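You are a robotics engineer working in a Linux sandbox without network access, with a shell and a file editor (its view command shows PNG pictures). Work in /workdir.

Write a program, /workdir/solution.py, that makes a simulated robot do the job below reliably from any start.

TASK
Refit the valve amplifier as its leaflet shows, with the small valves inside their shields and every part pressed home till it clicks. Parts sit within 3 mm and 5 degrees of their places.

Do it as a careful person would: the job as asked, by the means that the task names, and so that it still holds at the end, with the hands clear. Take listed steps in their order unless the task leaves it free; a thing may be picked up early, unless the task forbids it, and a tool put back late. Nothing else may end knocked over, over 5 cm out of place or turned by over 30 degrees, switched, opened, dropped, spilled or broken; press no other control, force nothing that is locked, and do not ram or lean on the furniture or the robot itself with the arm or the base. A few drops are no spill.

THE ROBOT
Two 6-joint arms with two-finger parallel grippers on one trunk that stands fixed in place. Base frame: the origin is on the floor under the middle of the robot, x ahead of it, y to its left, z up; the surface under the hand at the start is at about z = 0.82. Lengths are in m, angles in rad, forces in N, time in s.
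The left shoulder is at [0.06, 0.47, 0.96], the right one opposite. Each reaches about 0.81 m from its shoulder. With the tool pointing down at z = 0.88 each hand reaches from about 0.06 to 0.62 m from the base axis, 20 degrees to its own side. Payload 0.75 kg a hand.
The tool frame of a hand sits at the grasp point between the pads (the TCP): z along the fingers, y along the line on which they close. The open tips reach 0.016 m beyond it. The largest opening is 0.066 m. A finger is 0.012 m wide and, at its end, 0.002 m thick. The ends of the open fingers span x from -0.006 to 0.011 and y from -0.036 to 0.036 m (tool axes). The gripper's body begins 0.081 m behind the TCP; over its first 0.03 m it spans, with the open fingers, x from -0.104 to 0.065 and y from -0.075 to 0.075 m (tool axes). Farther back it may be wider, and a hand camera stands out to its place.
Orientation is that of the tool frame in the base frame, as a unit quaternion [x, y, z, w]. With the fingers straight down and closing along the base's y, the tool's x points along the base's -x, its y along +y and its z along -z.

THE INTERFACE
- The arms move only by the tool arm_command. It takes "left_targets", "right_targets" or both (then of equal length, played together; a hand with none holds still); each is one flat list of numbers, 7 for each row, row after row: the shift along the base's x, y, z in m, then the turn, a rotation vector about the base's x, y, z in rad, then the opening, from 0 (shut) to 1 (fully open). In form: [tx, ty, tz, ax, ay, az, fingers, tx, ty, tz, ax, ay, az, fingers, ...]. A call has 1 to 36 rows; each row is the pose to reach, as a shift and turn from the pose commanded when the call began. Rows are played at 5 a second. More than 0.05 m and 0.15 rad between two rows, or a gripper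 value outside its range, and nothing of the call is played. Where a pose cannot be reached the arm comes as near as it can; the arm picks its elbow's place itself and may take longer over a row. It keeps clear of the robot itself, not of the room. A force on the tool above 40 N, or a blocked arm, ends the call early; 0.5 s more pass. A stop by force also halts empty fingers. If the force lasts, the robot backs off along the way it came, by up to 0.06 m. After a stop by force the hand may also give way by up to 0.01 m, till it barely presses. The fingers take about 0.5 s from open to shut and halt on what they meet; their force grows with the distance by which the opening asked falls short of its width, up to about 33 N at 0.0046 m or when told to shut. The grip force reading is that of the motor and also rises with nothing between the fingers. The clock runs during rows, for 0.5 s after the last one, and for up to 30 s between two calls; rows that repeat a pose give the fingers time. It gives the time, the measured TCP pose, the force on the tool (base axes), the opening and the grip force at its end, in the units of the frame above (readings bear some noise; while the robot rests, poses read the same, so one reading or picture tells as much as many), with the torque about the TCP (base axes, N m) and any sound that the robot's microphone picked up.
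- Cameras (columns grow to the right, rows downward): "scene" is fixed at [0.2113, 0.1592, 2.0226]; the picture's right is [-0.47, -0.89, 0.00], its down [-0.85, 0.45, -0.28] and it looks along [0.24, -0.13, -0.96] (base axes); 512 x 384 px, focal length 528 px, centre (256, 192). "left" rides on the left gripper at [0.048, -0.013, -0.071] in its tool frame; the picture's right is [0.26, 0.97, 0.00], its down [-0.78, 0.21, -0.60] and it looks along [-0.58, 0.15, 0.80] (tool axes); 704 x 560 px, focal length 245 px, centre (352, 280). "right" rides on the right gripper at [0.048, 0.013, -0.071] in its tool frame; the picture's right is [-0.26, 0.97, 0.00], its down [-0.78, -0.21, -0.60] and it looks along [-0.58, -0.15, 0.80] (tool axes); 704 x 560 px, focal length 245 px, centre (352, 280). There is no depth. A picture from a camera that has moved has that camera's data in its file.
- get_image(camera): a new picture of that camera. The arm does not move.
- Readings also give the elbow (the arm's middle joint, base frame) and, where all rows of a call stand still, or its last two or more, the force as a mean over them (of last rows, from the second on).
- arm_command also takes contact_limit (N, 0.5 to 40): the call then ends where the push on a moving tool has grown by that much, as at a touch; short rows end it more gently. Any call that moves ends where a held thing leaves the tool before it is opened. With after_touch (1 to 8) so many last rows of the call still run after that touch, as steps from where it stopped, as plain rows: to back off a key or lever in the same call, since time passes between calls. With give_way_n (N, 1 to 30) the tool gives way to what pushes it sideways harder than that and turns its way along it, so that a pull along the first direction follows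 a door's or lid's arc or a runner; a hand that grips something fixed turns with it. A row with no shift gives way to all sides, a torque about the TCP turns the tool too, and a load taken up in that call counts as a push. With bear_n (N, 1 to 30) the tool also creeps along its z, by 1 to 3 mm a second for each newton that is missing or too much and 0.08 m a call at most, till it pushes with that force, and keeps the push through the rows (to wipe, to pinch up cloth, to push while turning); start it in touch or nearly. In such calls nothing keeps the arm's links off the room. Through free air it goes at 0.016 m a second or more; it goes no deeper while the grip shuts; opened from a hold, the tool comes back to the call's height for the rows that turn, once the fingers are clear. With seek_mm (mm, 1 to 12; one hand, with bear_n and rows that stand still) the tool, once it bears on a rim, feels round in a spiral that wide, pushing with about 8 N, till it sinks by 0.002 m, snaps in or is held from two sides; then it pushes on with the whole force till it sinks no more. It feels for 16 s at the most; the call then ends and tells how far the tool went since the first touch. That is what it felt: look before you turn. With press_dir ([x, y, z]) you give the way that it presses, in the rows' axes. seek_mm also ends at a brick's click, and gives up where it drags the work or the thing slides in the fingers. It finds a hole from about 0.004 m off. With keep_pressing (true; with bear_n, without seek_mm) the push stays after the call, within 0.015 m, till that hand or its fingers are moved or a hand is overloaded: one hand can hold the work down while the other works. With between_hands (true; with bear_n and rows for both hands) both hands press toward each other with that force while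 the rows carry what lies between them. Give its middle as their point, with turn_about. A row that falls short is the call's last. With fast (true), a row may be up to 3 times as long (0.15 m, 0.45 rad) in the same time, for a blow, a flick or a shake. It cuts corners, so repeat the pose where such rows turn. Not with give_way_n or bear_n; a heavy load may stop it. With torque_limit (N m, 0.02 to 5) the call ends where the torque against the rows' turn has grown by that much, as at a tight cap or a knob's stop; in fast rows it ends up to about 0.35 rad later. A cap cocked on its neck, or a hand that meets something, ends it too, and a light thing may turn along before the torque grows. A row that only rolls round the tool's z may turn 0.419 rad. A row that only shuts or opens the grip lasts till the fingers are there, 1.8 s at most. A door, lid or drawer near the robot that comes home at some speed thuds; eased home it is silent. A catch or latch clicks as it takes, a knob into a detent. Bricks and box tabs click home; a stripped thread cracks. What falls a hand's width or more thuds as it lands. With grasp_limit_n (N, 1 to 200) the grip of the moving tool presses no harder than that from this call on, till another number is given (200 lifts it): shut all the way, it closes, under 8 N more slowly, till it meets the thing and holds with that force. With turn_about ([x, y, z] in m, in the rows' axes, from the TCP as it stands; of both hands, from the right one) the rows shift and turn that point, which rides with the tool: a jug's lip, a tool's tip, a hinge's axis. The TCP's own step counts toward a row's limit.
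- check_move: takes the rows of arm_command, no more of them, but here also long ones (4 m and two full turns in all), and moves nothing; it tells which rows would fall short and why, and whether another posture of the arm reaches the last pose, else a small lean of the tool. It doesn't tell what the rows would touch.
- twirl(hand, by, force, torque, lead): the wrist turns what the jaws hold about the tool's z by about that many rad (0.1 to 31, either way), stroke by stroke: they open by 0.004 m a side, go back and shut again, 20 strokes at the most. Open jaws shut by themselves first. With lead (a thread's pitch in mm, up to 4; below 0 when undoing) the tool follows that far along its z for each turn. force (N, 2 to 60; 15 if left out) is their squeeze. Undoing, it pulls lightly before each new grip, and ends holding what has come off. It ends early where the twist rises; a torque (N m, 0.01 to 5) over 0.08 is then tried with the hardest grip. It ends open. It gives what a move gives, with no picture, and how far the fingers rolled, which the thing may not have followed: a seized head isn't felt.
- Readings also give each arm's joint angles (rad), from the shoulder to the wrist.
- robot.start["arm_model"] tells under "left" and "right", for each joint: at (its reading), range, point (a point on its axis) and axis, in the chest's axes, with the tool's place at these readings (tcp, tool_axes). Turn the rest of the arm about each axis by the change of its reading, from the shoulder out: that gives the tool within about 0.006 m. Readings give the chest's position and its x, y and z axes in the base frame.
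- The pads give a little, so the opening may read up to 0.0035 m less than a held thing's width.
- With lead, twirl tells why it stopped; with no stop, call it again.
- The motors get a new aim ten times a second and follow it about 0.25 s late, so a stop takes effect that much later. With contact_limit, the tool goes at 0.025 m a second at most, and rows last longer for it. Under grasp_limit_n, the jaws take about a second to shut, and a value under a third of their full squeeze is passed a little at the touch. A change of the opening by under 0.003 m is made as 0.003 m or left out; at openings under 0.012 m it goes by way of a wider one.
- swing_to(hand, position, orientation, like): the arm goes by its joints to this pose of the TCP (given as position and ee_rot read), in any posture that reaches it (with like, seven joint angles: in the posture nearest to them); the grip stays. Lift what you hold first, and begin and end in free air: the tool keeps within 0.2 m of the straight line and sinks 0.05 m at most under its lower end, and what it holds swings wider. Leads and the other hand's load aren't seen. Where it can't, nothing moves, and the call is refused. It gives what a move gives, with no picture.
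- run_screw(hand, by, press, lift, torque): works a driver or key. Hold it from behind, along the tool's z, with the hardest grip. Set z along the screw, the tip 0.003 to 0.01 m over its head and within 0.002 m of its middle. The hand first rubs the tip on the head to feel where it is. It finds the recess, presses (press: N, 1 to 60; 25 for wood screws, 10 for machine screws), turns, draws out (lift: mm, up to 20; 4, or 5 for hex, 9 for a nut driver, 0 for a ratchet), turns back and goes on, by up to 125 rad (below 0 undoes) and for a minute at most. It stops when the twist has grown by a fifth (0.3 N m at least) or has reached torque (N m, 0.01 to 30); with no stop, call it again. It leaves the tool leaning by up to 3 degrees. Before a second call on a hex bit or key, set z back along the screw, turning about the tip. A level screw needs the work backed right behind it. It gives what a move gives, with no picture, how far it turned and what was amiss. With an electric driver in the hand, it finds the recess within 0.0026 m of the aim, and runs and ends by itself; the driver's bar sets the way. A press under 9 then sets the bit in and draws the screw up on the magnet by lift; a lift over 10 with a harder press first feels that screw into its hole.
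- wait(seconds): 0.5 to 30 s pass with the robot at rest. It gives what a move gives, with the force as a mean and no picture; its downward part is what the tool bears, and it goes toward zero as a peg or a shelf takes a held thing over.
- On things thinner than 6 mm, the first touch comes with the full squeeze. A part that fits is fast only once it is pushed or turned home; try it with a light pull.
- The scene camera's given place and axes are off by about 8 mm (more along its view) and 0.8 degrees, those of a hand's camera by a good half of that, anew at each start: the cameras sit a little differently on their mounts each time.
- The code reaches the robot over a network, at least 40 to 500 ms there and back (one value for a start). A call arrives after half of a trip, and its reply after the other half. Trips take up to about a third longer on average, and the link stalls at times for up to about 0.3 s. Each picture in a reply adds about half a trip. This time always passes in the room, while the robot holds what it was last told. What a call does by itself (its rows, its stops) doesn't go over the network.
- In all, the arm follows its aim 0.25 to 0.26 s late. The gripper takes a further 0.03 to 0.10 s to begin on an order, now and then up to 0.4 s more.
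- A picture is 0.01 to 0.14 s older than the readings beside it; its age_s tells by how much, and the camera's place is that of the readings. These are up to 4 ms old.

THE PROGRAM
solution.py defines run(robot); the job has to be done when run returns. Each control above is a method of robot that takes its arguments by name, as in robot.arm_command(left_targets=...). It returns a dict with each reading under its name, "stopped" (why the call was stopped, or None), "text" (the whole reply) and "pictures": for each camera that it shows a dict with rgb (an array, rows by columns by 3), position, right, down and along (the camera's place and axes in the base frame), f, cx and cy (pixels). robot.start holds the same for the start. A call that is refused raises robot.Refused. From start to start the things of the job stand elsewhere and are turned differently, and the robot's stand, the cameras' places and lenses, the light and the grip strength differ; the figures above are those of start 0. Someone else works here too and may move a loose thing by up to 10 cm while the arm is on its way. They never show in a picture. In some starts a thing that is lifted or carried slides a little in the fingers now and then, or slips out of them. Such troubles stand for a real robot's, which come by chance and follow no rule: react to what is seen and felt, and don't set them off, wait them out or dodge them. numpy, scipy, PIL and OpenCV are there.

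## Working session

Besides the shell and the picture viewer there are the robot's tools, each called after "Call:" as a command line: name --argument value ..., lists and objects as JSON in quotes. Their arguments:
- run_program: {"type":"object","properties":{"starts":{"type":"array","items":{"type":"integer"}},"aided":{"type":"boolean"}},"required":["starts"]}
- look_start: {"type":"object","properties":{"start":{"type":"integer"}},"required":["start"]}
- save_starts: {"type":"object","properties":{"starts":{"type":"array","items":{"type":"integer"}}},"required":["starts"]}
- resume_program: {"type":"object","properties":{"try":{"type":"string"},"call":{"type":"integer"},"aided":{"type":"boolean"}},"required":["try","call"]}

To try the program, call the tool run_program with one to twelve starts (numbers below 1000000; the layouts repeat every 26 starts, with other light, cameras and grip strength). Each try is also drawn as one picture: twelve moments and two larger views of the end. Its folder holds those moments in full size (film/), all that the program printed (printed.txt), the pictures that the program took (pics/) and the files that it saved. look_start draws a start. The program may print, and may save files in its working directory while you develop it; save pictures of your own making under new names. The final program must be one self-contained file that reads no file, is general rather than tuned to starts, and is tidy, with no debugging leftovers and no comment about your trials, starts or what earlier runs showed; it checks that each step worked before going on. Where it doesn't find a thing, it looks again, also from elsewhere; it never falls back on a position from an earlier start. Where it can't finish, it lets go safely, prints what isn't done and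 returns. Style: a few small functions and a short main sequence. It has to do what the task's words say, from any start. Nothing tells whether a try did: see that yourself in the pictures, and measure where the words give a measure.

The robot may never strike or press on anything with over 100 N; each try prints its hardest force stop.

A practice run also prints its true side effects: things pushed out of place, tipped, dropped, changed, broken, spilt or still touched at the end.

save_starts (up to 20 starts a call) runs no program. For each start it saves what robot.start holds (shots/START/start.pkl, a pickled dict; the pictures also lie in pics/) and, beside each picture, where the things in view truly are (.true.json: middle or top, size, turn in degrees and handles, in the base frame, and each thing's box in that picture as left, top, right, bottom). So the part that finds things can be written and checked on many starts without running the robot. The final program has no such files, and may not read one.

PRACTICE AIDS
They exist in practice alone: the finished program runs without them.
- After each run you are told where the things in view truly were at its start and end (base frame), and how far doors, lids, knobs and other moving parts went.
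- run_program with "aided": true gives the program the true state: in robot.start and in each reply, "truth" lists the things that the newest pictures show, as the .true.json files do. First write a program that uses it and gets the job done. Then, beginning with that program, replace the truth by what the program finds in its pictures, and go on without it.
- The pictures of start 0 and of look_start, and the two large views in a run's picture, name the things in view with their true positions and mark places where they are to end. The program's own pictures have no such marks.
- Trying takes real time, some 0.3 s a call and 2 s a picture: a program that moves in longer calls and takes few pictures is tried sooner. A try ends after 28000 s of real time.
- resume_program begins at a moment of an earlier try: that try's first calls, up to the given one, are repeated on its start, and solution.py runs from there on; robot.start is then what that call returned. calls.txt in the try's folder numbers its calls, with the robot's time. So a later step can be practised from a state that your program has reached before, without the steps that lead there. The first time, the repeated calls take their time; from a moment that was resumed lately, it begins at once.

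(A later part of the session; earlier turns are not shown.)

```bash
cd /workdir && cat src/e_view.py src/g_find.py
```

```text
# ---------------------------------------------------------------- choosing and taking views

def hand_mask(eye, opening):
    """Zero where the fingers hide the room, and at the picture's edge."""
    mask = np.zeros(eye.rgb.shape[:2], np.uint8)
    mask[4:-4, 4:-4] = 1
    for points in fingers(opening):
        outline = cv2.convexHull(np.clip(eye.pixel(points), -9999, 9999).astype(np.int32))
        cv2.fillConvexPoly(mask, outline, 0)
        cv2.polylines(mask, [outline], True, 0, 14)
    return mask


def unobstructed(eyes, points, screen):
    """Whether the way from each eye to each point keeps clear of the points of a screen."""
    rays, others = unit(eyes - points), screen[:, None] - points
    along = np.einsum("epk,spk->esp", rays, others)
    return ~np.any((along > 0.004) & (dot(others, others) - along ** 2 < 0.006 ** 2), 1)


def choose_views(arm, relief, sight, points, count, distances, taken=(), facing=UP, screen=np.zeros((0, 3))):
    """Reachable poses whose pictures, together with those taken, show the points from near by and from many sides.
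    The hand keeps clear of one relief; the other, and the screen, tell what hides the points."""
    size, eye = 3000, arm.eye
    aims = points[CHANCE.integers(len(points), size=size)]
    turns = tool_axes(heading(aims - arm.shoulder) + CHANCE.uniform(-1.3, 1.3, size), CHANCE.uniform(-0.2, 0.85, size))
    turns = turns @ rot_z(CHANCE.uniform(-0.6, 0.6, size))
    gazes = unit(CHANCE.uniform([-0.35, -0.5, 1], [0.05, 0.5, 1], (size, 3))) * CHANCE.uniform(*distances, (size, 1))
    places = aims - dot(turns, (eye.place + gazes)[:, None])
    q = arm.inverse(places, turns)
    q = q[np.isfinite(q[:, 0])][:400]
    q = q[room_along(arm, relief, hand_skin(arm, MAX_OPENING), q).min(1) > 0.018]
    if not len(q):
        return []
    places, turns = arm.forward(q)
    eyes = placed(eye.place[None], places, turns)
    pixels = eye.pixel((points - places[:, None]) @ turns)
    columns, rows = np.moveaxis(np.clip(pixels, 0, 2 * eye.middle).astype(int), -1, 0)
    clear = cv2.erode(hand_mask(eye, arm.opening), np.ones((25, 25), np.uint8))
    seen = (clear[rows, columns] > 0) & sight.in_sight(eyes, points) & unobstructed(eyes, points, screen)

    def knowledge(rays, seen):
        spread = np.eye(3) - unit(rays)[..., None] * unit(rays)[..., None, :]
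        worth = seen * np.minimum(0.16 / norm(rays), 1) ** 2 * dot(unit(rays), facing).clip(0)
        return spread * worth[..., None, None]

    gains, chosen = knowledge(eyes - points, seen), []
    known = 0.03 * np.eye(3) + sum(knowledge(view.place - points, view.shows(points)) for view in taken)
    for _ in range(min(count, len(q))):
        chosen.append(np.argmax(np.log(np.linalg.det(known + gains)).sum(1)))
        known, gains[chosen[-1]] = known + gains[chosen[-1]], 0
    return list(q[chosen])


def tour(arm, relief, poses):
    """Pictures from these poses, taking the nearest next."""
    views = []
    while poses:
        goal = poses.pop(int(np.argmin([arm.lengths(np.array([arm.joints, q]))[0] for q in poses])))
        travel(arm, relief, goal)
        views.append(look(arm))
    return views


# ---------------------------------------------------------------- finding the boards and the parts

def in_batches(score, poses):
    return np.concatenate([score(poses[first:first + 1500]) for first in range(0, len(poses), 1500)])


def climb(score, starts, spread, rounds, tries=48):
    """Improves each of several starts by trying ever closer round the best of the last tries."""
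    rng, middles = np.random.default_rng(0), np.array(starts, float)
    spreads = np.broadcast_to(spread, middles.shape)
    for _ in range(rounds):
        trials = middles[:, None] + spreads[:, None] * rng.normal(size=(len(middles), tries, middles.shape[1]))
        scores = in_batches(score, trials.reshape(-1, middles.shape[1])).reshape(-1, tries)
        best = np.take_along_axis(trials, np.argsort(-scores)[:, :tries // 6, None], 1)
        spreads = 0.35 * spreads + 0.65 * np.sqrt(np.mean((best - middles[:, None]) ** 2, 1))
        middles = best.mean(1)
    return middles


def best_apart(poses, scores, count, scale):
    """The best poses, leaving out those near a better one."""
    chosen, scores = [], scores.copy()
    while len(chosen) < count and np.isfinite(scores.max()):
        chosen.append(poses[np.argmax(scores)])
        scores[norm((poses - chosen[-1]) / scale) < 1] = -np.inf
    return np.array(chosen)


def top_view(views, bench, corner, size):
    """Brightness and yellowness at the boards' height, as the median of the views."""
    grid, layers = level_grid(corner, (size, size), BOARD), []
    for view in views:
        colours = view.sample(view.colours(bench)[0].astype(np.float32), grid)
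        layers.append(np.ma.masked_array(colours, np.dstack([~view.locate(grid)[3]] * 3)))
    brightness, warmth, redness = np.moveaxis(np.ma.median(np.ma.stack(layers), 0).filled(np.nan), -1, 0)
    yellowness = warmth - 0.22 * brightness - 2 * redness
    return cv2.GaussianBlur(brightness, (0, 0), 0.8), cv2.GaussianBlur(yellowness, (0, 0), 1.5)


def find_board(views, bench, holes, middle):
    """The pose of a board near this place: its top is brighter and yellower than its surroundings and its holes."""
    corner = middle - 0.2
    brightness, yellowness = top_view(views, bench, corner, 400)
    normals = np.repeat(level(np.arange(4) * np.pi / 2), [14, 10, 14, 10], 0)
    shares = np.concatenate([np.linspace(-0.94, 0.94, n) for n in (14, 10, 14, 10)])
    rim = (normals + shares[:, None] * np.cross(UP, normals)) * MM * (BOARD_BLOCK[1], BOARD_BLOCK[3], 0)
    beside = (holes[:, None] + 0.02 * level(np.arange(0.8, 6, 1.57))).reshape(-1, 3)

    def step(image, high, low, poses, scale):
        cells = (placed(np.vstack([high, low]), poses * [1, 1, 0], rot_z(poses[:, 2]))[..., :2] - corner) / MM
        values = cv2.remap(image, *cells.T[::-1].astype(np.float32), cv2.INTER_LINEAR, borderValue=np.nan)
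        return np.nansum(np.tanh((values[:len(high)] - values[len(high):]) / scale), 0)

    def score(gap, tint):
        return lambda poses: (step(brightness, rim - gap * normals, rim + gap * normals, poses, 0.15)
                              + step(brightness, beside, np.repeat(holes, 4, 0), poses, 0.5)
                              + tint * step(yellowness, rim - 2 * gap * normals, rim + 2 * gap * normals, poses, 0.1))

    shifts = np.arange(-0.125, 0.126, 0.005)
    poses = np.r_[middle, 0] + np.array(combinations(shifts, shifts, np.arange(-0.8, 0.8, 0.05))).T
    poses = best_apart(poses, in_batches(score(4 * MM, 0.5), poses), 12, [0.012, 0.012, 0.12])
    poses = climb(score(2 * MM, 0.5), poses, [0.003, 0.003, 0.03], 6)
    return climb(score(MM, 0), poses[[np.argmax(score(2 * MM, 0.5)(poses))]], [0.002, 0.002, 0.01], 6, 120)[0]


def support(views, kind, poses, coarse):
    """The evidence for poses (middle and axis) of a part, summed over the views."""
    sums = np.zeros((4, len(poses)))
    for view in views:
        inside = np.all(abs(view.pixel(poses[:, :3]) - view.middle) < view.middle + 30, 1)
        inside &= norm(poses[:, :3] - view.place) < 0.5
        if inside.any():
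            sums[:, inside] += evidence(view, kind, poses[inside, :3], unit(poses[inside, 3:]), coarse)
    return sums


def rating(sums, kind, coarse):
    """Evidence as a share of the most that it could be, with a view's worth of doubt."""
    colour, edge, area, length = sums
    area_once, length_once = (np.mean(values) for values in appearance(kind)[3:])
    share = 0.6 if coarse else 0.35
    return share * colour / (area + area_once) + (1 - share) * 1.8 * edge / (length + length_once)


def likeness(views, kind, poses, coarse=False):
    """How well the views bear out poses of a part: from 0.2 on it is plainly there."""
    return rating(support(views, kind, poses, coarse), kind, coarse)


def fit(views, kind, poses, spreads):
    """The best of these poses after improving each, and its likeness."""
    rough, fine = (functools.partial(likeness, views, kind, coarse=coarse) for coarse in (True, False))
    poses = climb(fine, climb(rough, poses, spreads, 3), 0.5 * np.asarray(spreads), 5)
    scores = fine(poses)
    return poses[np.argmax(scores)], scores.max()


def part_at(kind, pose):
    return Part(kind, pose[:3] - unit(pose[3:]) * kind.length / 2, unit(pose[3:]))


def leeway(kind, poses, shift, turn):
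    """How far to vary poses of a part at rest: a standing one only slides, a lying one also turns."""
    lying = [0, 0, 0.015 * kind.rocks, turn, turn, min(turn, kind.rocks)]
    return [shift, shift, 0, 0, 0, 0] + (abs(poses[:, 5:]) < 0.5) * lying


def refit(views, part, turn):
    """A part at rest, moved a little to suit the views."""
    poses = part.pose[None]
    return part_at(part.kind, fit(views, part.kind, poses, leeway(part.kind, poses, 0.002, turn))[0])


def fits_in(kind, ground, poses):
    """Whether the part's core is clear of other things at these poses."""
    core = (kind.skin(12 * MM) - kind.length / 2 * UP) * 0.65
    points = placed(core, poses[:, :3], frame_along(unit(poses[:, 3:])))
    return np.all(points[..., 2] > ground.height(points) - 3 * MM, 1)


def resting_poses(views, kind, ground, places):
    """The likelier of the ways in which a part could stand or lie at these places."""
    marks = [(CODES[material], (a[0] + b[0]) / 2, norm(b - a)) for a, b, material in kind.pieces
             if max(a[1], b[1]) > 0.004 and material not in ("chrome", "glass")]
    codes, heights, sizes = map(np.array, zip(*marks))
    overhanging = places[ground.height(places, -2) > ground.height(places) + 0.01]
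    surface = np.r_[ground.height(places), ground.height(overhanging, -2)]
    places, half, poses = np.vstack([places, overhanging]), kind.length / 2, []
    lying, in_board = level(np.arange(16) * np.pi / 8), (abs(surface - BOARD) < MM) & (kind.rack > 0)
    # The middle's height, the height and the place along the axis of a telling spot, the axes, and where.
    ways = [(half, 2 * half - 0.004, 0, [UP, -UP][:1 + kind.flat_top], surface < DECK + MM),
            (kind.radius, kind.radius, np.average(heights, weights=sizes) - half, lying, surface < DECK + MM),
            (half - kind.rack, 2 * half - kind.rack - 0.004, 0, [UP], in_board)]
    for height, spot_height, along, axes, free in ways:
        spots, odds, count = np.c_[places, surface + spot_height][free], 0, 0.5
        for view in views:
            _, rows, columns, seen = view.locate(spots)
            seen = seen * np.minimum(0.18 / norm(spots - view.place), 1) ** 2
            odds, count = odds + seen * view.odds[codes[:, None], rows >> 1, columns >> 1].max(0), count + seen
        best = spots[np.argsort(-odds / count)[:300 if len(axes) > 2 else 1000]] + (height - spot_height) * UP
        poses += [np.c_[best - along * axis, np.tile(axis, (len(best), 1))] for axis in axes]
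    return np.vstack(poses)


def settle_pose(views, kind, ground, poses, hints):
    """The best fit near these poses and its likeness; standing or lying unless it plainly leans."""
    poses = np.vstack([poses, *[part_at(kind, pose).turned_over().pose for pose in poses if abs(pose[5]) < 0.5]])
    pose, score = fit(views, kind, poses, leeway(kind, poses, 0.003, 0.15))
    tipped = [np.r_[pose[:3] + 0.003 * UP, rot(0.6 * level(head)) @ unit(pose[3:])] for head in np.arange(0, 6, 1.05)]
    leaning, leaning_score = fit(views, kind, np.vstack([pose, *tipped, *hints]), [0.004] * 3 + [0.2] * 3)
    if leaning_score > score + 0.07 and fits_in(kind, ground, leaning[None])[0]:
        at_rest = np.r_[leaning[:2], pose[2], unit(leaning[3:]) * ([1, 1, 0] if abs(pose[5]) < 0.5 else UP)]
        hardly = abs(leaning[2] - pose[2]) < 0.004 and norm(at_rest[3:]) > 0.995
        pose, score = at_rest if hardly else leaning, leaning_score
    return part_at(kind, pose), score


def search(views, kind, ground, places, hints=()):
    """The likeliest part of a kind at any of these places, and its likeness."""
    poses = resting_poses(views, kind, ground, places)
    poses = poses[fits_in(kind, ground, poses)]
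    if not len(poses):
        return Part(kind, [*places[0], TABLE], UP), 0
    scores = in_batches(functools.partial(likeness, views, kind, coarse=True), poses)
    starts = [best_apart(poses[group], scores[group], 8, [0.016, 0.016, 0.005, 3, 3, 1])
              for group in (poses[:, 5] == 0, poses[:, 5] != 0) if group.any()]
    return settle_pose(views, kind, ground, np.vstack(starts), hints)


def find_parts(views, bench, kinds, places, least):
    """Adds a part to the bench for each of these kinds that the views show, the plainest first."""
    def plainness(part, score):
        return (score > least) + score * (part.kind.length * part.kind.radius) ** 0.3

    kinds, guesses = list(kinds), {}
    views = [view.without(bench.parts) for view in views]
    while kinds:
        ground = bench.relief()
        guesses = {kind: guesses.get(kind) or search(views, kind, ground, places) for kind in dict.fromkeys(kinds)}
        part, score = max(guesses.values(), key=lambda guess: plainness(*guess))
        if score < least:
            break
        bench.parts.append(part)
        kinds.remove(part.kind)
        views = [view.without([part]) for view in views]
        guesses = {kind: guess for kind, guess in guesses.items() if norm(guess[0].middle - part.middle) > 0.06}
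    return guesses


def weight_of_evidence(views, part):
    """All that speaks for a part, with each view free to be a little off."""
    steps = MM * np.arange(-2, 2.1, 0.5)
    shifts, total = np.array(combinations(steps, steps, [0])).T, 0
    area_once, length_once = (np.mean(values) for values in appearance(part.kind)[3:])
    for view in views:
        middles = part.middle + shifts @ frame_along(unit(view.place - part.middle)).T
        colour, edge, _, length = evidence(view, part.kind, middles, np.tile(part.axis, (len(middles), 1)))
        total += np.max(0.35 * colour / area_once + 1.17 * (edge - 0.1 * length) / length_once)
    return total


def right_way_round(views, part):
    """The part or the same end for end, whichever the views bear out, and by what margin."""
    standing = abs(part.axis[2]) > 0.999
    if standing and not part.kind.flat_top:
        return part, np.inf
    other = part_at(part.kind, part.pose * [1, 1, 1, -1, -1, -1]) if standing else part.turned_over()
    ways = [refit(views, way, 0.03) for way in (part, other)]
    margin = weight_of_evidence(views, ways[0]) - weight_of_evidence(views, ways[1])
    return ways[int(margin < 0)], abs(margin)


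def places_round(middle, radius):
    steps = np.arange(-radius, radius + MM, 0.003 if radius < 0.04 else 0.005)
    return middle[:2] + np.array(combinations(steps, steps)).T


def track_chassis(views, bench, spread):
    """The chassis's pose near where it was, by its sockets, spindles and seated parts, and their likeness."""
    marks = bench.landmarks()

    def sums(poses, coarse):
        middles = placed(np.array([middle for _, middle in marks]), poses * [1, 1, 0], rot_z(poses[:, 2]))
        return sum(support(views, kind, np.c_[middles[:, k], np.tile(UP, (len(poses), 1))], coarse)
                   for k, (kind, _) in enumerate(marks))

    def score(poses, coarse=False):
        return rating(np.maximum(sums(poses, coarse), in_sight), SOCKET, coarse)

    rough, poses = functools.partial(score, coarse=True), bench.chassis[None]
    in_sight = sums(poses, False) * [[0], [0], [0.8], [0.8]] - [[np.inf], [np.inf], [0], [0]]
    if spread:
        shifts = np.arange(-spread, spread, 0.007)
        around = poses + np.array(combinations(shifts, shifts, np.arange(-0.3, 0.31, 0.075))).T
        poses = np.vstack([poses, best_apart(around, in_batches(rough, around), 10, [0.01, 0.01, 0.1])])
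    poses = climb(score, climb(rough, poses, [0.003, 0.003, 0.02], 4), [0.001, 0.001, 0.008], 5)
    return poses[np.argmax(score(poses))], score(poses).max()


def is_seated(views, bench, step):
    """Whether the views show the part of a step at its place rather than what would be there without it."""
    seat, bare = bench.seat(step), copy.copy(bench)
    bare.done = [other for other in bench.done if other != step]
    kind, middle = min(bare.landmarks(), key=lambda mark: norm(mark[1][:2] - LEAFLET[step][1]))
    others = [part for part in bare.all_parts() if norm((part.foot - seat.foot)[:2]) > 0.01]
    views = [view.without(others) for view in views]
    there, gone = (fit(views, part.kind, part.pose[None], [0.001, 0.001, 0, 0, 0, 0])[1]
                   for part in (seat, part_at(kind, np.r_[on_chassis(bench.chassis, middle), UP])))
    return there > min(gone, 0.15) - 0.03


def aligned(view, bench, spot):
    """The view shifted so that it shows the chassis where it is known to be, above all near a spot."""
    across = frame_along(unit(view.place - spot))[:, :2].T
    marks = [(kind, on_chassis(bench.chassis, middle)) for kind, middle in bench.landmarks()]

    def score(shifts):
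        sums = sum(support([view], kind, np.c_[middle + shifts @ across, np.tile(UP, (len(shifts), 1))], False)
                   / (1 + (norm((middle - spot)[:2]) / 0.07) ** 2) for kind, middle in marks)
        return rating(sums, SOCKET, False) - 0.01 * norm(shifts / 0.002) ** 2

    shifted = copy.copy(view)
    shifted.place = view.place - climb(score, np.zeros((1, 2)), 0.0015, 5, 96)[0] @ across
    return shifted


def fit_held(views, held, place, axes, jostled):
    """How a part truly sits in a hand, and its likeness. It slides between the pads, hardly across them,
    and it turns between them only when jostled."""
    pads = PAD_MIDDLE + held.kind.depth * UP

    def slipped(slips):
        turns, tipped = rot_y(slips[:, 3]), held.axis + slips[:, 4:] * [0, 1, 0]
        return pads + turns @ (held.middle - pads) + slips[:, :3], dot(turns, tipped[:, None])

    def score(slips, coarse=False):
        middles, turned = slipped(slips)
        unlikely = 0.012 * np.log1p(norm(slips[:, [0, 2]] / 0.002) ** 2)
        unlikely += 0.01 * norm(slips[:, [1, 4]] / [0.0015, 0.02]) ** 2
        unlikely += np.minimum((0.008 if jostled else 0.025) * np.log1p((slips[:, 3] / 0.025) ** 2), 0.12)
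        return likeness(views, held.kind, np.c_[place + middles @ axes.T, turned @ axes.T], coarse) - unlikely

    along, turn = combinations([-0.008, 0, 0.008], np.arange(-3, 3.1, 0.3) if jostled else [-0.25, 0, 0.25])
    slips, spreads = np.c_[along[:, None] * held.axis, turn, 0 * turn], np.array([0.003, 0.0007, 0.003, 0.08, 0.01])
    slips = np.vstack([0 * spreads, climb(functools.partial(score, coarse=True), slips, spreads, 4)])
    slips = climb(score, slips[np.argsort(-score(slips))[:10]], 0.45 * spreads, 6)
    best = slips[[np.argmax(score(slips))]]
    return part_at(held.kind, np.hstack(slipped(best * [1, 1, 1, 1, 0]))[0]), score(best)[0]
```

```bash
cd /workdir && cat src/a_geom.py src/b_arm.py
```

```text
"""Refits the valve amplifier.

The arms are calibrated on the chassis's empty sockets, and the loose parts are found by fitting their outlines to the
hands' pictures. In the leaflet's order each part is then gripped, sighted over its place by both hands' cameras and
pressed in till it clicks. After any mishap the hands are emptied, and the chassis and the bench are looked over anew.
The main sequence is at the end of the file.
"""

import copy
import functools
import itertools

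import cv2
import numpy as np
from scipy.ndimage import map_coordinates, maximum_filter, minimum_filter
from scipy.optimize import least_squares
from scipy.spatial.transform import Rotation

MM = 1e-3
UP = np.array([0.0, 0.0, 1.0])
TABLE, BOARD, DECK, RING_TOP = 0.82, 0.838, 0.86, 0.8715
CHANCE = np.random.default_rng(0)  # varies views and grips, so that a second attempt differs from the first


class Trouble(Exception):
    """A step did not go as planned."""


# ---------------------------------------------------------------- geometry

def rot(vector):
    return Rotation.from_rotvec(vector).as_matrix()


def rotvec(matrix):
    return Rotation.from_matrix(matrix).as_rotvec()


def plane_turn(angle, i, j):
    m = np.zeros(np.shape(angle) + (3, 3))
    m[..., i, i] = m[..., j, j] = np.cos(angle)
    m[..., j, i], m[..., i, j], m[..., 3 - i - j, 3 - i - j] = np.sin(angle), -np.sin(angle), 1
    return m


def rot_y(angle):
    return plane_turn(angle, 2, 0)


def rot_z(angle):
    return plane_turn(angle, 0, 1)


def norm(v):
    return np.linalg.norm(v, axis=-1)


def dot(a, b):
    return np.einsum("...i,...i", a, b)


def unit(v):
    return v / np.maximum(norm(v), 1e-12)[..., None]


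def heading(v):
    return np.arctan2(v[..., 1], v[..., 0])


def level(head):
    return rot_z(head)[..., 0]


def frame_along(axis):
    """Axes with z along this one and y level."""
    return rot_z(heading(axis)) @ rot_y(np.arccos(np.clip(axis[..., 2], -1, 1)))


def combinations(*values):
    """Every combination of the values, as one flat array for each."""
    return [v.ravel() for v in np.meshgrid(*values, indexing="ij")]


def tool_axes(head, lean):
    """The tool with its jaws level, leaning from straight down toward a heading."""
    return rot_z(head) @ rot_y(np.pi - lean)


class Camera:
    """A pinhole camera with its picture."""

    def __init__(self, place, axes, focal, rgb):
        self.place, self.axes, self.focal, self.rgb = np.asarray(place, float), axes, focal, rgb
        self.middle = (np.array(rgb.shape[1::-1]) - 1) / 2

    @classmethod
    def of(cls, picture):
        axes = np.array([picture["right"], picture["down"], picture["along"]]).T
        return cls(picture["position"], rot(rotvec(axes)), picture["f"], picture["rgb"])

    def pixel(self, points):
        v = (points - self.place) @ self.axes
        return v[..., :2] / np.maximum(v[..., 2:], 1e-3) * self.focal + self.middle

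    def ray(self, pixels):
        v = (np.asarray(pixels, float) - self.middle) / self.focal
        return np.concatenate([v, np.ones(v.shape[:-1] + (1,))], -1) @ self.axes.T

    def on_plane(self, pixels, z):
        d = self.ray(pixels)
        return self.place + d * ((z - self.place[2]) / d[..., 2:])

    def moved(self, turn, shift):
        return Camera(self.place + shift, rot(turn) @ self.axes, self.focal, self.rgb)

    def sample(self, image, points):
        """The image's values where a two-dimensional array of points is seen."""
        uv = self.pixel(points).astype(np.float32)
        return cv2.remap(image, uv[..., 0], uv[..., 1], cv2.INTER_LINEAR)


def level_grid(corner, shape, z, step=MM):
    i, j = np.indices(shape)
    return np.stack([corner[0] + i * step, corner[1] + j * step, np.full(shape, z)], -1)


# ---------------------------------------------------------------- the arms

JOINT_RANGE = np.array([[-3.0, 3.0], [-1.0, 1.2], [0.45, 2.5], [-2.9, 2.9], [0.2, 2.1], [-2.95, 2.95]])
LINKS = np.array([[0, 0, 0], [0.0595, 0, 0.3], [0, 0, 0.2], [0, 0, 0.1], [0, 0, 0.105], [0, 0, 0.095]])
LINK_MASS = np.array([0, 0.8, 0.32, 0.4, 0.25, 0.75])
FRICTION = np.array([0.004, 0.003, 0.0065, 0.0015, 0.001, 0.004])  # rad by which a joint trails its motor
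LOAD_FRICTION = np.array([0, 0.42, 0, 0, 0, 0])  # and more of it, as a share of the joint's sag
SAG = np.array([0, 0.0026, 0.002, 0.015, 0.006, 0])  # rad for each N m of the arm's weight
SOFTNESS = np.array([0.005, 0.0047, 0.0033, 0.015, 0.01, 0.02])  # rad for each N m of a push
MAX_OPENING = 0.066


class Arm:
    """One arm. Joint angles are true ones: the readings plus the calibrated offsets."""

    def __init__(self, robot, name):
        self.robot, self.name, self.reply = robot, name, robot.start
        self.side = 1 if name == "right" else -1
        self.shoulder = np.array([0.06, -0.47 * self.side, 0.96])
        self.offsets, self.mount = np.zeros(6), np.zeros(6)
        self.opening, self.held, self.heard, self.partner = MAX_OPENING, None, "", None
        self.slack, self.stop, self.popped = np.zeros(6), None, False
        self.aim = self.joints + self.sag(self.joints)
        self.rest = self.inverse(self.shoulder + [0.24, -0.04 * self.side, 0.14], tool_axes(0, 0.1))

    def chain(self, q):
        """The tool's place and axes, and a point on and the direction of each joint's axis."""
        zero = np.zeros(q.shape[:-1])
        place, axes, points, directions = self.shoulder + zero[..., None], rot_z(zero), [], []
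        for i in range(6):
            pitch = i in (1, 2, 4)
            points.append(place)
            directions.append(axes[..., 1] if pitch else axes[..., 2] * self.side)
            axes = axes @ (rot_y(q[..., i]) if pitch else rot_z(q[..., i] * self.side))
            place = place + axes @ LINKS[i]
        return place, axes, np.stack(points, -2), np.stack(directions, -2)

    def forward(self, q):
        return self.chain(q)[:2]

    def inverse(self, place, axes):
        """The joint angles of tool poses, with the elbow up and the wrist bent; NaN where out of reach."""
        wrist = place - 0.2 * axes[..., 2] - self.shoulder
        upper, crank = np.hypot(0.0595, 0.3), np.arctan2(0.0595, 0.3)
        bend = np.arccos(np.clip((dot(wrist, wrist) - upper ** 2 - 0.09) / (0.6 * upper), -1, 1))
        raised = (np.arctan2(norm(wrist[..., :2]), wrist[..., 2])
                  - np.arctan2(0.3 * np.sin(bend), upper + 0.3 * np.cos(bend)))
        m = rot_y(-raised - bend) @ rot_z(-heading(wrist)) @ axes
        q = np.stack([heading(wrist) * self.side, raised - crank, bend + crank, heading(m[..., 2]) * self.side,
                      np.arccos(np.clip(m[..., 2, 2], -1, 1)),
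                      np.arctan2(m[..., 2, 1], -m[..., 2, 0]) * self.side], -1)
        free = np.all((q > JOINT_RANGE[:, 0]) & (q < JOINT_RANGE[:, 1]), -1)
        free &= (q[..., 4] < 1.85 + 0.25 * np.cos(q[..., 5])) & (place[..., 0] > 0.22) & (wrist[..., 0] > 0.08)
        return np.where(free[..., None], q, np.nan)

    def sag(self, q):
        """How far the motors have to aim beyond q to carry the arm's weight."""
        _, _, points, directions = self.chain(q)
        middles = (points + points[..., [1, 2, 3, 4, 5, 5], :]) / 2
        levers = np.stack([LINK_MASS[j:] @ (middles[..., j:, :] - points[..., j:j + 1, :]) for j in range(6)], -2)
        return SAG * dot(np.cross(levers, 9.81 * UP), directions)

    def friction(self, q):
        return FRICTION + LOAD_FRICTION * abs(self.sag(q))

    def strain(self, q, point, force):
        """How far the motors have to aim beyond q to push with a force at a point, without tilting the tool."""
        _, _, points, directions = self.chain(q)
        return SOFTNESS * (np.cross(directions, point - points) @ force)

    @property
    def joints(self):
        return np.delete(self.reply[self.name + "_joint angles"], 2) + self.offsets

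    @property
    def width(self):
        return self.reply[self.name + "_grip_width"]

    @property
    def pose(self):
        q = self.joints
        place, axes = self.forward(q)
        return place + self.reply[self.name + "_position"] - self.forward(q - self.offsets)[0], axes

    def true_camera(self, camera, readings, offsets, mount):
        """Where a camera truly is, given where the motors' readings put it."""
        (read_place, place), (read_axes, axes) = self.forward(np.array([readings, readings + offsets]))
        local = read_axes.T @ (camera.place - read_place) + mount[3:]
        return Camera(place + axes @ local, axes @ rot(mount[:3]) @ read_axes.T @ camera.axes,
                      camera.focal, camera.rgb)

    @property
    def eye(self):
        """The hand's camera in the tool's frame."""
        start = self.robot.start
        camera = Camera.of(start["pictures"][self.name])
        axes = Rotation.from_quat(start[self.name + "_ee_rot"]).as_matrix()
        return Camera(axes.T @ (camera.place - start[self.name + "_position"]) + self.mount[3:],
                      rot(self.mount[:3]) @ axes.T @ camera.axes, camera.focal, camera.rgb)

    def play(self, aims, **options):
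        """Sends the motors through these aims, a row each. Tells whether all were played."""
        for first in range(0, len(aims), 36):
            part, before, last_aim = np.array(aims[first:first + 36]), self.joints, self.aim
            place0, axes0 = self.forward(self.aim - self.offsets)
            places, axes = self.forward(part - self.offsets)
            rows = np.c_[places - place0, rotvec(axes @ axes0.T), np.full(len(part), self.opening / MAX_OPENING)]
            self.reply = self.robot.arm_command(**{self.name + "_targets": rows.ravel().tolist()}, **options)
            heard = "".join(line for line in self.reply["text"].splitlines() if line.startswith("heard"))
            self.heard, self.popped = self.heard + heard, self.popped or "pop" in heard
            self.aim, moved = part[-1], self.joints - before
            self.slack = np.where(abs(moved) > 0.0025, np.sign(moved),
                                  np.clip(self.slack + (self.aim - last_aim) / self.friction(before), -1, 1))
            astray = "out of reach" in self.reply["text"] or abs(self.aim - self.joints).max() > 0.3
            if self.reply["stopped"] or astray:
                self.stop, self.partner.reply = self.reply["stopped"] or "short of its aim", self.reply
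                self.sync()
                self.partner.sync()
                return False
        return True

    def lengths(self, way):
        """The length of each piece of a way, by whichever is most: shift, turn or the joints' change."""
        places, axes = self.forward(way)
        turns = norm(rotvec(axes[1:] @ axes[:-1].transpose(0, 2, 1)))
        return np.max([norm(np.diff(places, axis=0)), turns / 3, abs(np.diff(way, axis=0)).max(1) / 4], 0) + 1e-9

    def between(self, start, end):
        """Close steps along the joints' straight way."""
        return np.linspace(start, end, int(self.lengths(np.linspace(start, end, 6)).sum() / 0.008) + 2)

    def paced(self, aims, step):
        """Rows along a way, each about a step long."""
        clock = np.r_[0, np.cumsum(self.lengths(aims) / step)]
        times = np.linspace(0, clock[-1], int(clock[-1]) + 2)[1:]
        return [np.array([np.interp(t, clock, angles) for angles in aims.T]) for t in times]

    def move(self, way, step=0.035):
        """Goes along a way of joint angles, making up for sag and friction."""
        way, slack = np.vstack([self.joints, way]), [self.slack]
        for change in np.diff(way, axis=0):
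            slack.append(np.clip(slack[-1] + change / 0.0015, -1, 1))
        aims = np.vstack([self.aim, (way + self.sag(way) + self.friction(way) * slack)[1:]])
        rows = self.paced(aims, np.minimum(step, 0.04))
        if not self.play(rows + rows[-1:]):
            raise Trouble("the " + self.name + " arm was " + self.stop)
        self.slack = slack[-1]

    def settle(self, q, tolerance, point=np.zeros(3), weights=np.ones(3)):
        """Nudges the joints till a point of the tool is where it would be at q. The big joints have much
        friction, so they are spared where the wrist can do it."""
        place, axes = self.forward(q)
        for _ in range(6):
            (now_place, now_axes), joints = self.pose, self.joints
            _, _, points, directions = self.chain(joints)
            now, lag = now_place + now_axes @ point, self.aim - joints - self.sag(joints)
            miss = np.r_[weights * (place + axes @ point - now), 0.035 * rotvec(axes @ now_axes.T)]
            if norm(miss) < tolerance:
                break
            effects, options = np.c_[weights * np.cross(directions, now - points), 0.035 * directions], []
            for used in itertools.product(*[(0, 1)] * 3, *[(1,)] * 3):
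                change = used * np.linalg.lstsq(effects.T * used, miss, rcond=0.01)[0]
                take_up = np.sign(change) * np.maximum(0.9 * self.friction(joints) - np.sign(change) * lag, 0)
                cost = norm(miss - change @ effects) + 0.025 * abs(take_up[:3]).sum() + 0.1 * MM * sum(used)
                options.append((cost, 0.85 * change.clip(-0.03, 0.03) + take_up))
            self.play([self.aim + min(options, key=lambda option: option[0])[1]] * 2)

    def sync(self):
        """Tells the motors their aim outright, as it is unknown at first and after a stop."""
        q = self.joints + self.sag(self.joints) - self.offsets
        place, axes = self.forward(q)
        try:
            self.reply = self.robot.swing_to(hand=self.name, position=place.tolist(), like=np.insert(q, 2, 0).tolist(),
                                             orientation=Rotation.from_matrix(axes).as_quat().tolist())
            self.aim = q + self.offsets
        except self.robot.Refused:
            self.aim = self.joints
        self.slack = np.zeros(6)

    def grip(self, opening, **options):
        self.opening = float(np.clip(opening, 0, MAX_OPENING))
        self.play([self.aim] * 2, **options)

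    def picture(self):
        return Camera.of(self.robot.get_image(camera=self.name)["pictures"][self.name])

    def look(self):
        return self.true_camera(self.picture(), self.joints - self.offsets, self.offsets, self.mount)
```

```bash
cd /workdir && cat src/h_plan.py; cat src/f_sight.py; cat build.py edit.py sum.sh show.sh
```

```text
# ---------------------------------------------------------------- planning how to hold a part

GAPS = ((4.5 * MM, 0), (2.5 * MM, 1.5))  # between an open finger and the part, each with its cost
SPINS = np.radians(np.arange(0, 360, 10))
BY_THE_TIPS = 14.5 * MM  # the depth of a grip for tight places
MOVE_COST = 3


def width_across(held):
    """How wide a part is between the jaws."""
    return held.kind.length if abs(held.axis[1]) > 0.7 else 2 * held.kind.radius


@functools.cache
def grips(kind):
    """The ways to hold a kind of part, each as its pose in the tool's frame."""
    ways = [(rot_y(angle) @ UP, height) for angle in SPINS for height in kind.holds]
    ways += [(np.array([0.0, side, 0]), kind.length / 2) for side in (1, -1) if kind.length < 2 * kind.radius]
    return [Part(kind, PAD_MIDDLE + depth * UP - height * axis, axis) for depth in (kind.depth, BY_THE_TIPS)
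            for axis, height in ways]


def tool_poses(helds, target, spins):
    """The tool's places and axes that bring each held part to the target, for each spin about its axis."""
    frames = frame_along(np.array([held.axis for held in helds]))
    axes = (frame_along(target.axis) @ rot_z(spins)) @ np.swapaxes(frames, 1, 2)[:, None]
    return target.foot - dot(axes, np.array([held.foot for held in helds])[:, None, None]), axes


def pose_near(arm, held, target, q):
    """The joint angles that bring a held part to the target, turning the tool least from where it is at q."""
    axes = arm.forward(q)[1]
    axes = rot(np.cross(axes @ held.axis, target.axis)) @ axes
    return arm.inverse(target.foot - axes @ held.foot, axes)


def crowding(room):
    return np.interp(room / MM, [0, 1, 2, 4, 7, 12], [9, 6, 3.5, 1.4, 0.4, 0], np.inf)


def finger_cost(relief, places, axes, openings):
    """Fingertips may come close to what is under them, but want room to their sides."""
    points = np.concatenate([placed(FINGER * [1, side, 1], places + side * openings[:, None] / 2 * axes[..., 1], axes)
                             for side in (1, -1)], 1)
    over = (points[..., 2] - relief.height(points)).min(1)
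    return crowding(relief.clearance(points + 5 * MM * UP).min(1)) + np.interp(over / MM, [0.5, 3], [1, 0], np.inf)


def hand_cost(arm, relief, places, axes, openings, lift):
    """For tool poses: the joint angles, the best of the openings, and how awkward each is."""
    q = arm.inverse(places, axes)
    ok = abs(arm.inverse(places + lift, axes) - q).max(1) < 0.7
    cost, opening, (_, shoulder, elbow, twist, wrist, roll) = np.full(len(q), np.inf), np.zeros(len(q)), q[ok].T
    places, axes = places[ok], axes[ok]
    finger = np.array([finger_cost(relief, places, axes, width[ok]) + extra for width, extra in openings])
    opening[ok] = np.choose(finger.argmin(0), [width[ok] for width, _ in openings])
    cost[ok] = (finger.min(0) + np.interp(shoulder, [1, 1.2], [0, 2]) + np.interp(elbow, [0.45, 0.9], [1.5, 0])
                + np.interp(wrist, [0.2, 0.55, 1.7, 2.1], [1.2, 0, 0, 1])
                + 0.15 * (abs(twist) + abs(roll)) + 1 + axes[:, 2, 2])
    free = np.isfinite(cost)
    cost[free] += crowding(room_along(arm, relief, BODY * [1, arm.side, 1], q[free]).min(1) - 5 * MM)
    return q, opening, cost + CHANCE.uniform(0, 0.2, len(q))


class Holds:
    """For each way to hold a part at a pose: the arm's best joint angles, the opening, and the cost."""

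    def __init__(self, arm, relief, helds, target, lift):
        places, axes = tool_poses(helds, target, SPINS)
        widths = np.repeat([width_across(held) for held in helds], len(SPINS))
        rated = hand_cost(arm, relief, places.reshape(-1, 3), axes.reshape(-1, 3, 3),
                          [(widths + 2 * gap, extra) for gap, extra in GAPS], lift * UP)
        best = rated[2].reshape(len(helds), -1).argmin(1) + len(SPINS) * np.arange(len(helds))
        self.q, self.opening, self.cost = (values[best] for values in rated)


def lift_from(part):
    """How far a part has to go straight up to be free."""
    if part.axis[2] > 0.9 and part.foot[2] > DECK:
        return part.kind.travel + 0.012
    return part.kind.rack * (part.axis[2] > 0.9) + 0.012


def stopovers(bench, relief, kind):
    """Poses on the free table in front, where a part can be set down to be taken anew."""
    poses, xs = [], bench.room[0] - np.array([0.19, 0.22, 0.26])
    for y in (0, 0.17, -0.17):
        spots = np.array(combinations(xs, y + np.array([0, 0.04, -0.04]), [0])).T
        around = spots[:, None] + np.vstack([radius * level(SPINS) for radius in (0, 0.025, 0.05)])
        for spot in spots[relief.height(around, -1).max(1) < TABLE + MM][:1]:
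            poses += [Part(kind, spot + TABLE * UP, UP)] * kind.stands
            poses += [Part(kind, spot + (TABLE + kind.radius) * UP - kind.length / 2 * axis, axis)
                      for axis in level(np.arange(8) * np.pi / 4)]
    return poses


def plan_move(arms, bench, part, goal):
    """The cheapest way to bring a part to its goal: the cost, and the arm, grip and pose of its first leg."""
    relief, helds = bench.relief(without=[part]), grips(part.kind)

    def costs(pose):
        weak = np.repeat([0, np.inf if pose is goal else 1.5], len(helds) // 2)
        return np.concatenate([Holds(arm, relief, helds, pose, lift_from(pose)).cost + weak for arm in arms])

    poses, table = [goal], [costs(goal)]
    start = costs(part)
    if np.isfinite(start.min()) and (start + table[0]).min() > start.min() + table[0].min() + MOVE_COST:
        poses += stopovers(bench, relief, part.kind)
        table += [costs(pose) for pose in poses[1:]]
    table = np.array(table)
    legs = (table[:, None] + table).min(2) + MOVE_COST
    to_go = np.r_[0, legs[1:, 0]]
    for _ in range(2):
        to_go = np.minimum(to_go, (legs + to_go).min(1))
    total = start + table + to_go[:, None] + MOVE_COST
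    pose, choice = np.unravel_index(np.argmin(total), total.shape)
    return total.min(), arms[choice // len(helds)], helds[choice % len(helds)], poses[pose]


def grip_cost(arms, relief, part):
    helds = grips(part.kind)
    weak = np.repeat([0, 3], len(helds) // 2)
    return min(np.min(Holds(arm, relief, helds, part, lift_from(part)).cost + weak) for arm in arms)


def pushing_poses(arm, part, way):
    """Poses of the shut hand just behind a part, for pushing it this way."""
    head, lean, roll, rise = combinations(np.arange(-1.2, 1.3, 0.4), np.arange(0, 1.1, 0.15), SPINS[::3],
                                          [-0.4, 0.1, 0.5])
    axes = tool_axes(heading(part.middle - arm.shoulder) + head, lean) @ rot_z(roll)
    near = np.isfinite(arm.inverse(part.middle - 0.02 * (way + axes[..., 2]), axes)[:, 0])
    axes, rise, frame = axes[near], rise[near], np.array([way, np.cross(UP, way), UP])
    skin, tips = (part.skin(MM) - part.middle) @ frame.T, np.vstack(fingers(0)) @ np.swapaxes(axes, 1, 2)
    half_height = np.ptp(skin[:, 2]) / 2
    places = (np.minimum(rise * half_height, 0.008) - tips[..., 2].min(1))[:, None] * UP
    places -= (axes[..., 2] * 0.012 + axes @ PAD_MIDDLE) * [1, 1, 0]
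    tips = (tips + places[:, None]) @ frame.T

    def cells(points):
        return tuple(np.rint(points[..., k] / MM + 100).astype(int).clip(0, 200) for k in (1, 2))

    back = np.ones((201, 201))
    np.minimum.at(back, cells(skin), skin[:, 0])
    gaps = minimum_filter(back, 3)[cells(tips)] - tips[..., 0]
    _, aside, above = tips[np.arange(len(tips)), gaps.argmin(1)].T
    cost = np.where((abs(aside) < 0.009) & (gaps.min(1) < 0.1), 3 * np.maximum(above / half_height, 0), np.inf)
    return part.middle + places + (gaps.min(1) - 3 * MM)[:, None] * way, axes, cost


def plan_push(arms, bench, part):
    """The cheapest push that brings a part to where it can be gripped: cost, arm, first pose and shift."""
    relief, best = bench.relief(without=[part]), (np.inf, None, None, None)
    core = part.middle + (part.skin(3 * MM) - part.middle) * 0.85
    for way in level(heading(part.axis) + np.arange(12) * np.pi / 6):
        swept = core + np.arange(0.005, 0.126, 0.005)[:, None, None] * way
        free = 0.005 * np.sum(np.cumprod(np.all(swept[..., 2] > relief.height(swept), 1)))
        lengths = [length for length in (0.025, 0.045, 0.07, 0.095, 0.12) if length <= free]
        for arm in arms if lengths else ():
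            places, axes, cost = pushing_poses(arm, part, way)
            shut, gone = [(np.zeros(len(places)), 0)], 0
            q, _, worst = hand_cost(arm, relief, places, axes, shut, 0.02 * UP)
            for length in lengths:
                for gone in np.arange(gone + 0.012, length + 0.004, 0.012):
                    alive = worst + cost < best[0]
                    worst[alive] = np.maximum(worst[alive], hand_cost(
                        arm, relief, places[alive] + gone * way, axes[alive], [(shut[0][0][alive], 0)], -gone * way)[2])
                total = np.min(worst + cost, initial=np.inf) + 15 * length
                if total < best[0]:
                    total += grip_cost(arms, relief, Part(part.kind, part.foot + length * way, part.axis))
                if total < best[0]:
                    best = (total, arm, q[np.argmin(worst + cost)], (length + 3 * MM) * way)
    return best


# ---------------------------------------------------------------- what a picture says

# Brightness, warmth and redness beside the wood's: means, spreads, and the share that looks like background.
MATERIALS = {
    "chrome": (-0.6, -0.35, 0.11, 0.65, 0.17, 0.07, 0.2), "getter": (-0.95, -0.41, 0.13, 0.7, 0.16, 0.05, 0.18),
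    "steel": (0.15, -0.41, 0.14, 0.55, 0.11, 0.04, 0.1), "lid": (0.35, -0.35, 0.15, 0.3, 0.1, 0.04, 0.1),
    "mirror": (-0.44, -0.12, 0.04, 0.38, 0.17, 0.06, 0.4), "hollow": (-1.1, -0.54, 0.12, 0.7, 0.2, 0.07, 0.05),
    "glass": (-0.5, -0.32, 0.08, 0.38, 0.13, 0.04, 0.3), "anode": (-0.78, -0.38, 0.08, 0.33, 0.13, 0.04, 0.06),
    "black": (-1.7, -0.35, 0.06, 0.45, 0.22, 0.1, 0.06), "red": (-1.45, 0.44, 0.58, 0.45, 0.2, 0.22, 0.05),
    "ruby": (-1.0, 0.77, 1.36, 0.45, 0.38, 0.5, 0.05), "blue": (-1.0, -1.1, 0.32, 0.5, 0.35, 0.08, 0.05),
    "cream": (0.28, -0.18, 0.03, 0.36, 0.07, 0.04, 0.4), "brown": (-1.28, 0.04, 0.33, 0.42, 0.2, 0.13, 0.05),
    "brass": (-0.5, 0.48, -0.35, 0.65, 0.18, 0.13, 0.15)}
CODES = {material: code for code, material in enumerate(MATERIALS)}
WOOD = [(0, 0.03, -0.01, 0.18, 0.06, 0.025), (-0.3, -0.04, 0.02, 0.55, 0.08, 0.035)]
WOOD_COLOUR, SHADE = np.float32([4.93, 1.49, -0.16]), (-1.0, -0.22, 0.06, 0.45, 0.1, 0.04)
PAINTS = [(-0.7, -0.56, 0.09, 0.55, 0.17, 0.08), (0.3, -0.29, 0.13, 0.28, 0.09, 0.03), (-0.9, -0.4, 0, 0.7, 0.3, 0.2)]
SIGHT_ANGLES = np.linspace(0.01, np.pi - 0.01, 46)


def likelihood(colours, material):
    mean, spread = np.array(material[:6], np.float32).reshape(2, 3)
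    gaps = (colours - mean) / spread
    return (1 + dot(gaps, gaps) / 6) ** -4.5 / spread.prod()


def block_depth(camera, rays, pose, block):
    """How far along the view each ray enters a block."""
    turn, bounds = rot_z(pose[2]), MM * np.array([block[:2], block[2:4], (-9, block[4])])
    start = (camera.place - [pose[0], pose[1], TABLE]) @ turn
    along = np.moveaxis(rays @ turn, -1, 0) + 1e-9
    crossings = [(bounds[k, :, None, None] - start[k]) / along[k] for k in range(3)]
    enters, leaves = np.max([c.min(0) for c in crossings], 0), np.min([c.max(0) for c in crossings], 0)
    return np.where((enters < leaves) & (enters > 0), enters, np.inf)


class View(Camera):
    """A calibrated picture with the evidence in it."""

    def __init__(self, camera, mask):
        super().__init__(camera.place, camera.axes, camera.focal, camera.rgb)
        self.mask = mask
        self.find_edges()

    def shows(self, points):
        return self.sample(self.mask, points[None])[0] > 0

    def logarithm(self):
        return np.log(cv2.GaussianBlur(self.rgb.astype(np.float32), (0, 0), 0.8) + 8)

    def find_edges(self):
        """The edges' strength times the cosine and sine of twice their normal's angle."""
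        dx, dy = (cv2.Sobel(self.logarithm(), -1, *order, scale=1 / 8) for order in ((1, 0), (0, 1)))
        doubled = np.stack([dot(dx, dx) - dot(dy, dy), 2 * dot(dx, dy)], -1)
        strength = np.sqrt(norm(doubled)) + 1e-6
        crest = (strength / cv2.dilate(strength, np.ones((3, 3)))) ** 3
        edges = doubled * (self.mask * crest / strength / (strength + 0.06))[..., None]
        self.edges = [(127 * cv2.GaussianBlur(edges, (0, 0), blur)).astype(np.int8) for blur in (0.6, 2.0)]

    def colours(self, bench):
        """Sets how far off the solid things are. Gives each pixel's colour, whether it ought to show wood,
        and whether that lies in the chassis's shade."""
        size = self.rgb.shape[1::-1]
        rays = self.ray(np.stack(np.meshgrid(*[np.arange(1.5, n, 4) for n in size]), -1))
        table = (self.place[2] - TABLE) / np.maximum(-rays[..., 2], 1e-3)
        wood = np.min([table] + [block_depth(self, rays, pose, BOARD_BLOCK) for pose in bench.boards.values()], 0)
        fixed = np.min([block_depth(self, rays, *fixture) for fixture in bench.fixtures()], 0)
        self.depth = np.minimum(wood, fixed).astype(np.float32)
        x, y = (self.place[k] + rays[..., k] * wood - bench.room[k] for k in range(2))
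        wooden = cv2.erode(np.uint8((wood < fixed) & (wood < 0.7) & (abs(x + 0.11) < 0.29)), np.ones((2, 2)))
        wooden, shaded = (cv2.resize(np.uint8(mask), size, interpolation=cv2.INTER_NEAREST) > 0
                          for mask in (wooden, (abs(x) < 0.11) & (abs(y) < 0.18)))
        colours = self.logarithm() @ np.float32([[0.33, 1.07, 1], [0.34, 0.07, -2], [0.33, -0.93, 1]])
        sample = colours[wooden & (self.mask > 0)]
        return colours - (np.median(sample, 0) if len(sample) > 2000 else WOOD_COLOUR), wooden, shaded

    def study(self, bench):
        """Sets how much likelier each material is at each pixel than the background."""
        colours, wooden, shaded = (image[::2, ::2] for image in self.colours(bench))
        background = np.mean([likelihood(colours, wood) for wood in WOOD], 0) + 0.5 * shaded * likelihood(colours, SHADE)
        background += ~wooden * np.mean([likelihood(colours, paint) for paint in PAINTS], 0)
        self.odds = np.zeros((len(MATERIALS),) + wooden.shape, np.int8)
        for code, material in enumerate(MATERIALS.values()):
            odds = material[6] + (1 - material[6]) * (likelihood(colours, material) + 0.3) / (background + 0.3)
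            telling = wooden & (self.rgb[::2, ::2, 0] < 250) | (abs(material[2]) > 0.2)
            self.odds[code] = 127 * np.tanh(np.log(np.where(telling, odds, np.minimum(odds, 1.5))) / 2.5)

    def without(self, parts, skins=()):
        """The same view with these things explained: they hide what is behind them and support nothing else."""
        view = copy.copy(self)
        view.depth, covered = self.depth.copy(), np.zeros(self.odds.shape[1:], np.uint8)
        for skin in [part.skin(4 * MM) for part in parts] + list(skins):
            depths = (skin - self.place) @ self.axes[:, 2]
            if depths.min() > 0.01:
                cv2.fillConvexPoly(covered, cv2.convexHull(np.int32(self.pixel(skin) / 2)), 1)
                for third in np.array_split(np.arange(len(skin)), 3):
                    outline = cv2.convexHull(np.int32(self.pixel(skin[max(third[0] - 12, 0):third[-1] + 12]) / 4))
                    drawn = cv2.fillConvexPoly(view.depth.copy(), outline, depths[third].mean())
                    view.depth = np.minimum(view.depth, drawn)
        view.odds = np.where(covered, np.clip(self.odds, -60, 20), self.odds)
        return view

    def locate(self, points):
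        """The points' pixels, their rows and columns, and whether nothing hides them."""
        v = (points - self.place.astype(np.float32)) @ self.axes.astype(np.float32)
        pixels = v[..., :2] / np.maximum(v[..., 2:], 1e-3) * np.float32(self.focal) + self.middle.astype(np.float32)
        columns, rows = (np.clip(pixels[..., k] + 0.5, 0, self.mask.shape[1 - k] - 1).astype(int) for k in range(2))
        in_front = v[..., 2] < self.depth[rows >> 2, columns >> 2] + 0.003
        return pixels, rows, columns, (self.mask[rows, columns] > 0) & in_front

    def edge_along(self, rows, columns, directions, coarse):
        """Up to 1 where an edge runs in the given direction, down to -1 where one runs across it."""
        (dx, dy), (cosine, sine) = np.moveaxis(directions, -1, 0), np.moveaxis(self.edges[coarse][rows, columns], -1, 0)
        return (cosine * (dy * dy - dx * dx) - sine * (2 * dx * dy)) / (127 * (dx * dx + dy * dy) + 1e-6)


def look(arm):
    return View(arm.look(), hand_mask(arm.eye, arm.width + MM))


@functools.cache
def appearance(kind, count=96):
    """For each angle between its axis and the line of sight: points on its faces with their materials and area,
    and points on its contours with their directions and length. The eye is in the x-z plane."""
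    heights = np.arange(0, kind.length, 0.2 * MM)
    opaque = np.max([np.interp(heights, (a[0], b[0]), (a[1], b[1]), 0, 0)
                     for a, b, material in kind.pieces if material != "glass"], 0)
    around = np.linspace(0, 2 * np.pi, 48, endpoint=False)
    faces, rims, sides = [], [], []
    for a, b, material in kind.pieces:
        count_along, (dh, dr) = int(norm(b - a) / (1.5 * MM)) + 1, unit(b - a)
        piece = norm(b - a) / count_along
        for h, r in a + (b - a) * (np.arange(count_along)[:, None] + 0.5) / count_along:
            faces += [(*(r * out + h * UP), *(dh * out - dr * UP), piece * r * around[1], CODES[material])
                      for out in level(around)]
            sides += [(h, r, dh, dr, piece)] * int(dh > 0.05)
        rims += [(*(a[1] * out + a[0] * UP), *np.cross(UP, out), a[1] * around[1]) for out in level(around)]
    faces, rims, (h, r, dh, dr, piece) = np.array(faces), np.array(rims), np.tile(np.array(sides).T, 2)

    def sampled(rows, weights, eye):
        reaches = MM * np.array([1.5, 3, 5, 8, 12, 17, 24, 33, 45, 60])[:, None]
        ray = rows[:, None, :3] + reaches * unit(eye - rows[:, None, :3])
        hidden = np.any(norm(ray[..., :2]) < np.interp(ray[..., 2], heights, opaque, 0, 0) - 0.3 * MM, 1)
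        total = np.cumsum(weights * ~hidden)
        return rows[np.searchsorted(total, (np.arange(count) + 0.5) / count * total[-1])], total[-1]

    table = []
    for angle in SIGHT_ANGLES:
        eye = 0.16 * np.array([np.sin(angle), 0, np.cos(angle)]) + kind.length / 2 * UP
        cosine = (r + dr * (eye[2] - h) / dh) / eye[0]
        out = level(np.arccos(np.clip(cosine, -1, 1)) * np.repeat([1, -1], len(h) // 2))
        lines = np.vstack([rims, np.c_[r[:, None] * out + h[:, None] * UP, dr[:, None] * out + dh[:, None] * UP,
                                       piece * (abs(cosine) < 1)]])
        face, area = sampled(faces, faces[:, 6] * dot(faces[:, 3:6], unit(eye - faces[:, :3])).clip(0), eye)
        line, length = sampled(lines, lines[:, 6] * norm(np.cross(lines[:, 3:6], unit(eye - lines[:, :3]))), eye)
        ray, shiny = unit(face[:, :3] - eye), np.isin(face[:, 7], [CODES["steel"], CODES["chrome"]])
        reflected = (ray - 2 * dot(ray, face[:, 3:6])[:, None] * face[:, 3:6]) * shiny[:, None]
        points = np.vstack([face[:, :3], line[:, :3], line[:, :3] + MM * line[:, 3:6]])
        table.append((points, reflected, face[:, 7], area, length))
    points, reflected, materials, area, length = map(np.array, zip(*table))
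    return points.astype(np.float32), reflected.astype(np.float32), materials.astype(int), area / MM ** 2, length / MM


def evidence(view, kind, middles, axes, coarse=False):
    """For poses of a part: the support from colours and from edges in one view, and the most that each could be."""
    points, reflected, materials, area, length = appearance(kind)
    sight = view.place - middles
    which = np.rint(np.arccos(dot(unit(sight), axes).clip(-1, 1)) / np.pi * (len(SIGHT_ANGLES) - 1)).astype(int)
    across = unit(np.cross(axes, sight))
    frames = np.stack([np.cross(across, axes), across, axes], 1).astype(np.float32)
    feet = (middles - axes * kind.length / 2).astype(np.float32)
    pixels, rows, columns, seen = view.locate(feet[:, None] + points[which] @ frames)
    face, line, ahead = (slice(k * materials.shape[1], (k + 1) * materials.shape[1]) for k in range(3))
    materials = np.where((reflected[which] @ frames[..., 2:])[..., 0] < 0, CODES["mirror"], materials[which])
    colour = view.odds[materials, rows[:, face] >> 1, columns[:, face] >> 1] * seen[:, face]
    edge = view.edge_along(rows[:, line], columns[:, line], pixels[:, ahead] - pixels[:, line], coarse) * seen[:, line]
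    weight = np.minimum(0.18 / norm(sight), 1.2) ** 2
    return weight * np.array([area[which] * colour.mean(1) / 127, length[which] * edge.mean(1),
                              area[which] * seen[:, face].mean(1), length[which] * seen[:, line].mean(1)])
import glob,sys
def source(upto='z'):
    return ''.join(open(f).read() for f in sorted(glob.glob('/workdir/src/*.py')) if f.split('/')[-1][0]<=upto)
if __name__=='__main__':
    open('/workdir/core.py','w').write(source())
def sub(p,*pairs):
    p='/workdir/'+p;s=open(p).read()
    for a,b in pairs:
        if isinstance(a,tuple):
            i=s.index(a[0]);j=s.index(a[1],i) if a[1] else len(s);s=s[:i]+b+s[j:]
        else:
            assert s.count(a)==1,(p,a,s.count(a));s=s.replace(a,b)
    open(p,'w').write(s)
# sum.sh NNN : the unusual lines of each try of a run
for d in runs/$1_*; do r=$(basename $d); echo "== $r $(tail -1 $d/printed.txt)"; bash show.sh $r 0 99999 ${2:-170} | grep -E "TROUBLE|!!|no entry|stands_in|press_on_top|missing|plan_push|put_away|GONE|Trace|Error"; done
# show.sh run from to : compact log lines between call numbers
awk -v a=${2:-0} -v b=${3:-99999} '{n=substr($1,2)+0} /^\[/{on=(n>=a&&n<=b)} on' runs/$1/steps.txt | sed -E 's/^\[([0-9]+) p[0-9]+ t[0-9]+ c[0-9]+\] */\1 /; s/ +/ /g; s/\[ /[/g; s/ \]/]/g; s/-based valve//g; s/ tilt 0 head 0//; s/truetilt/tt/; s/held foot/hf/; s/red pilot //g; s/valve shield/shield/g; s/blue capacitor/cap/g' | cut -c1-${4:-200}
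```

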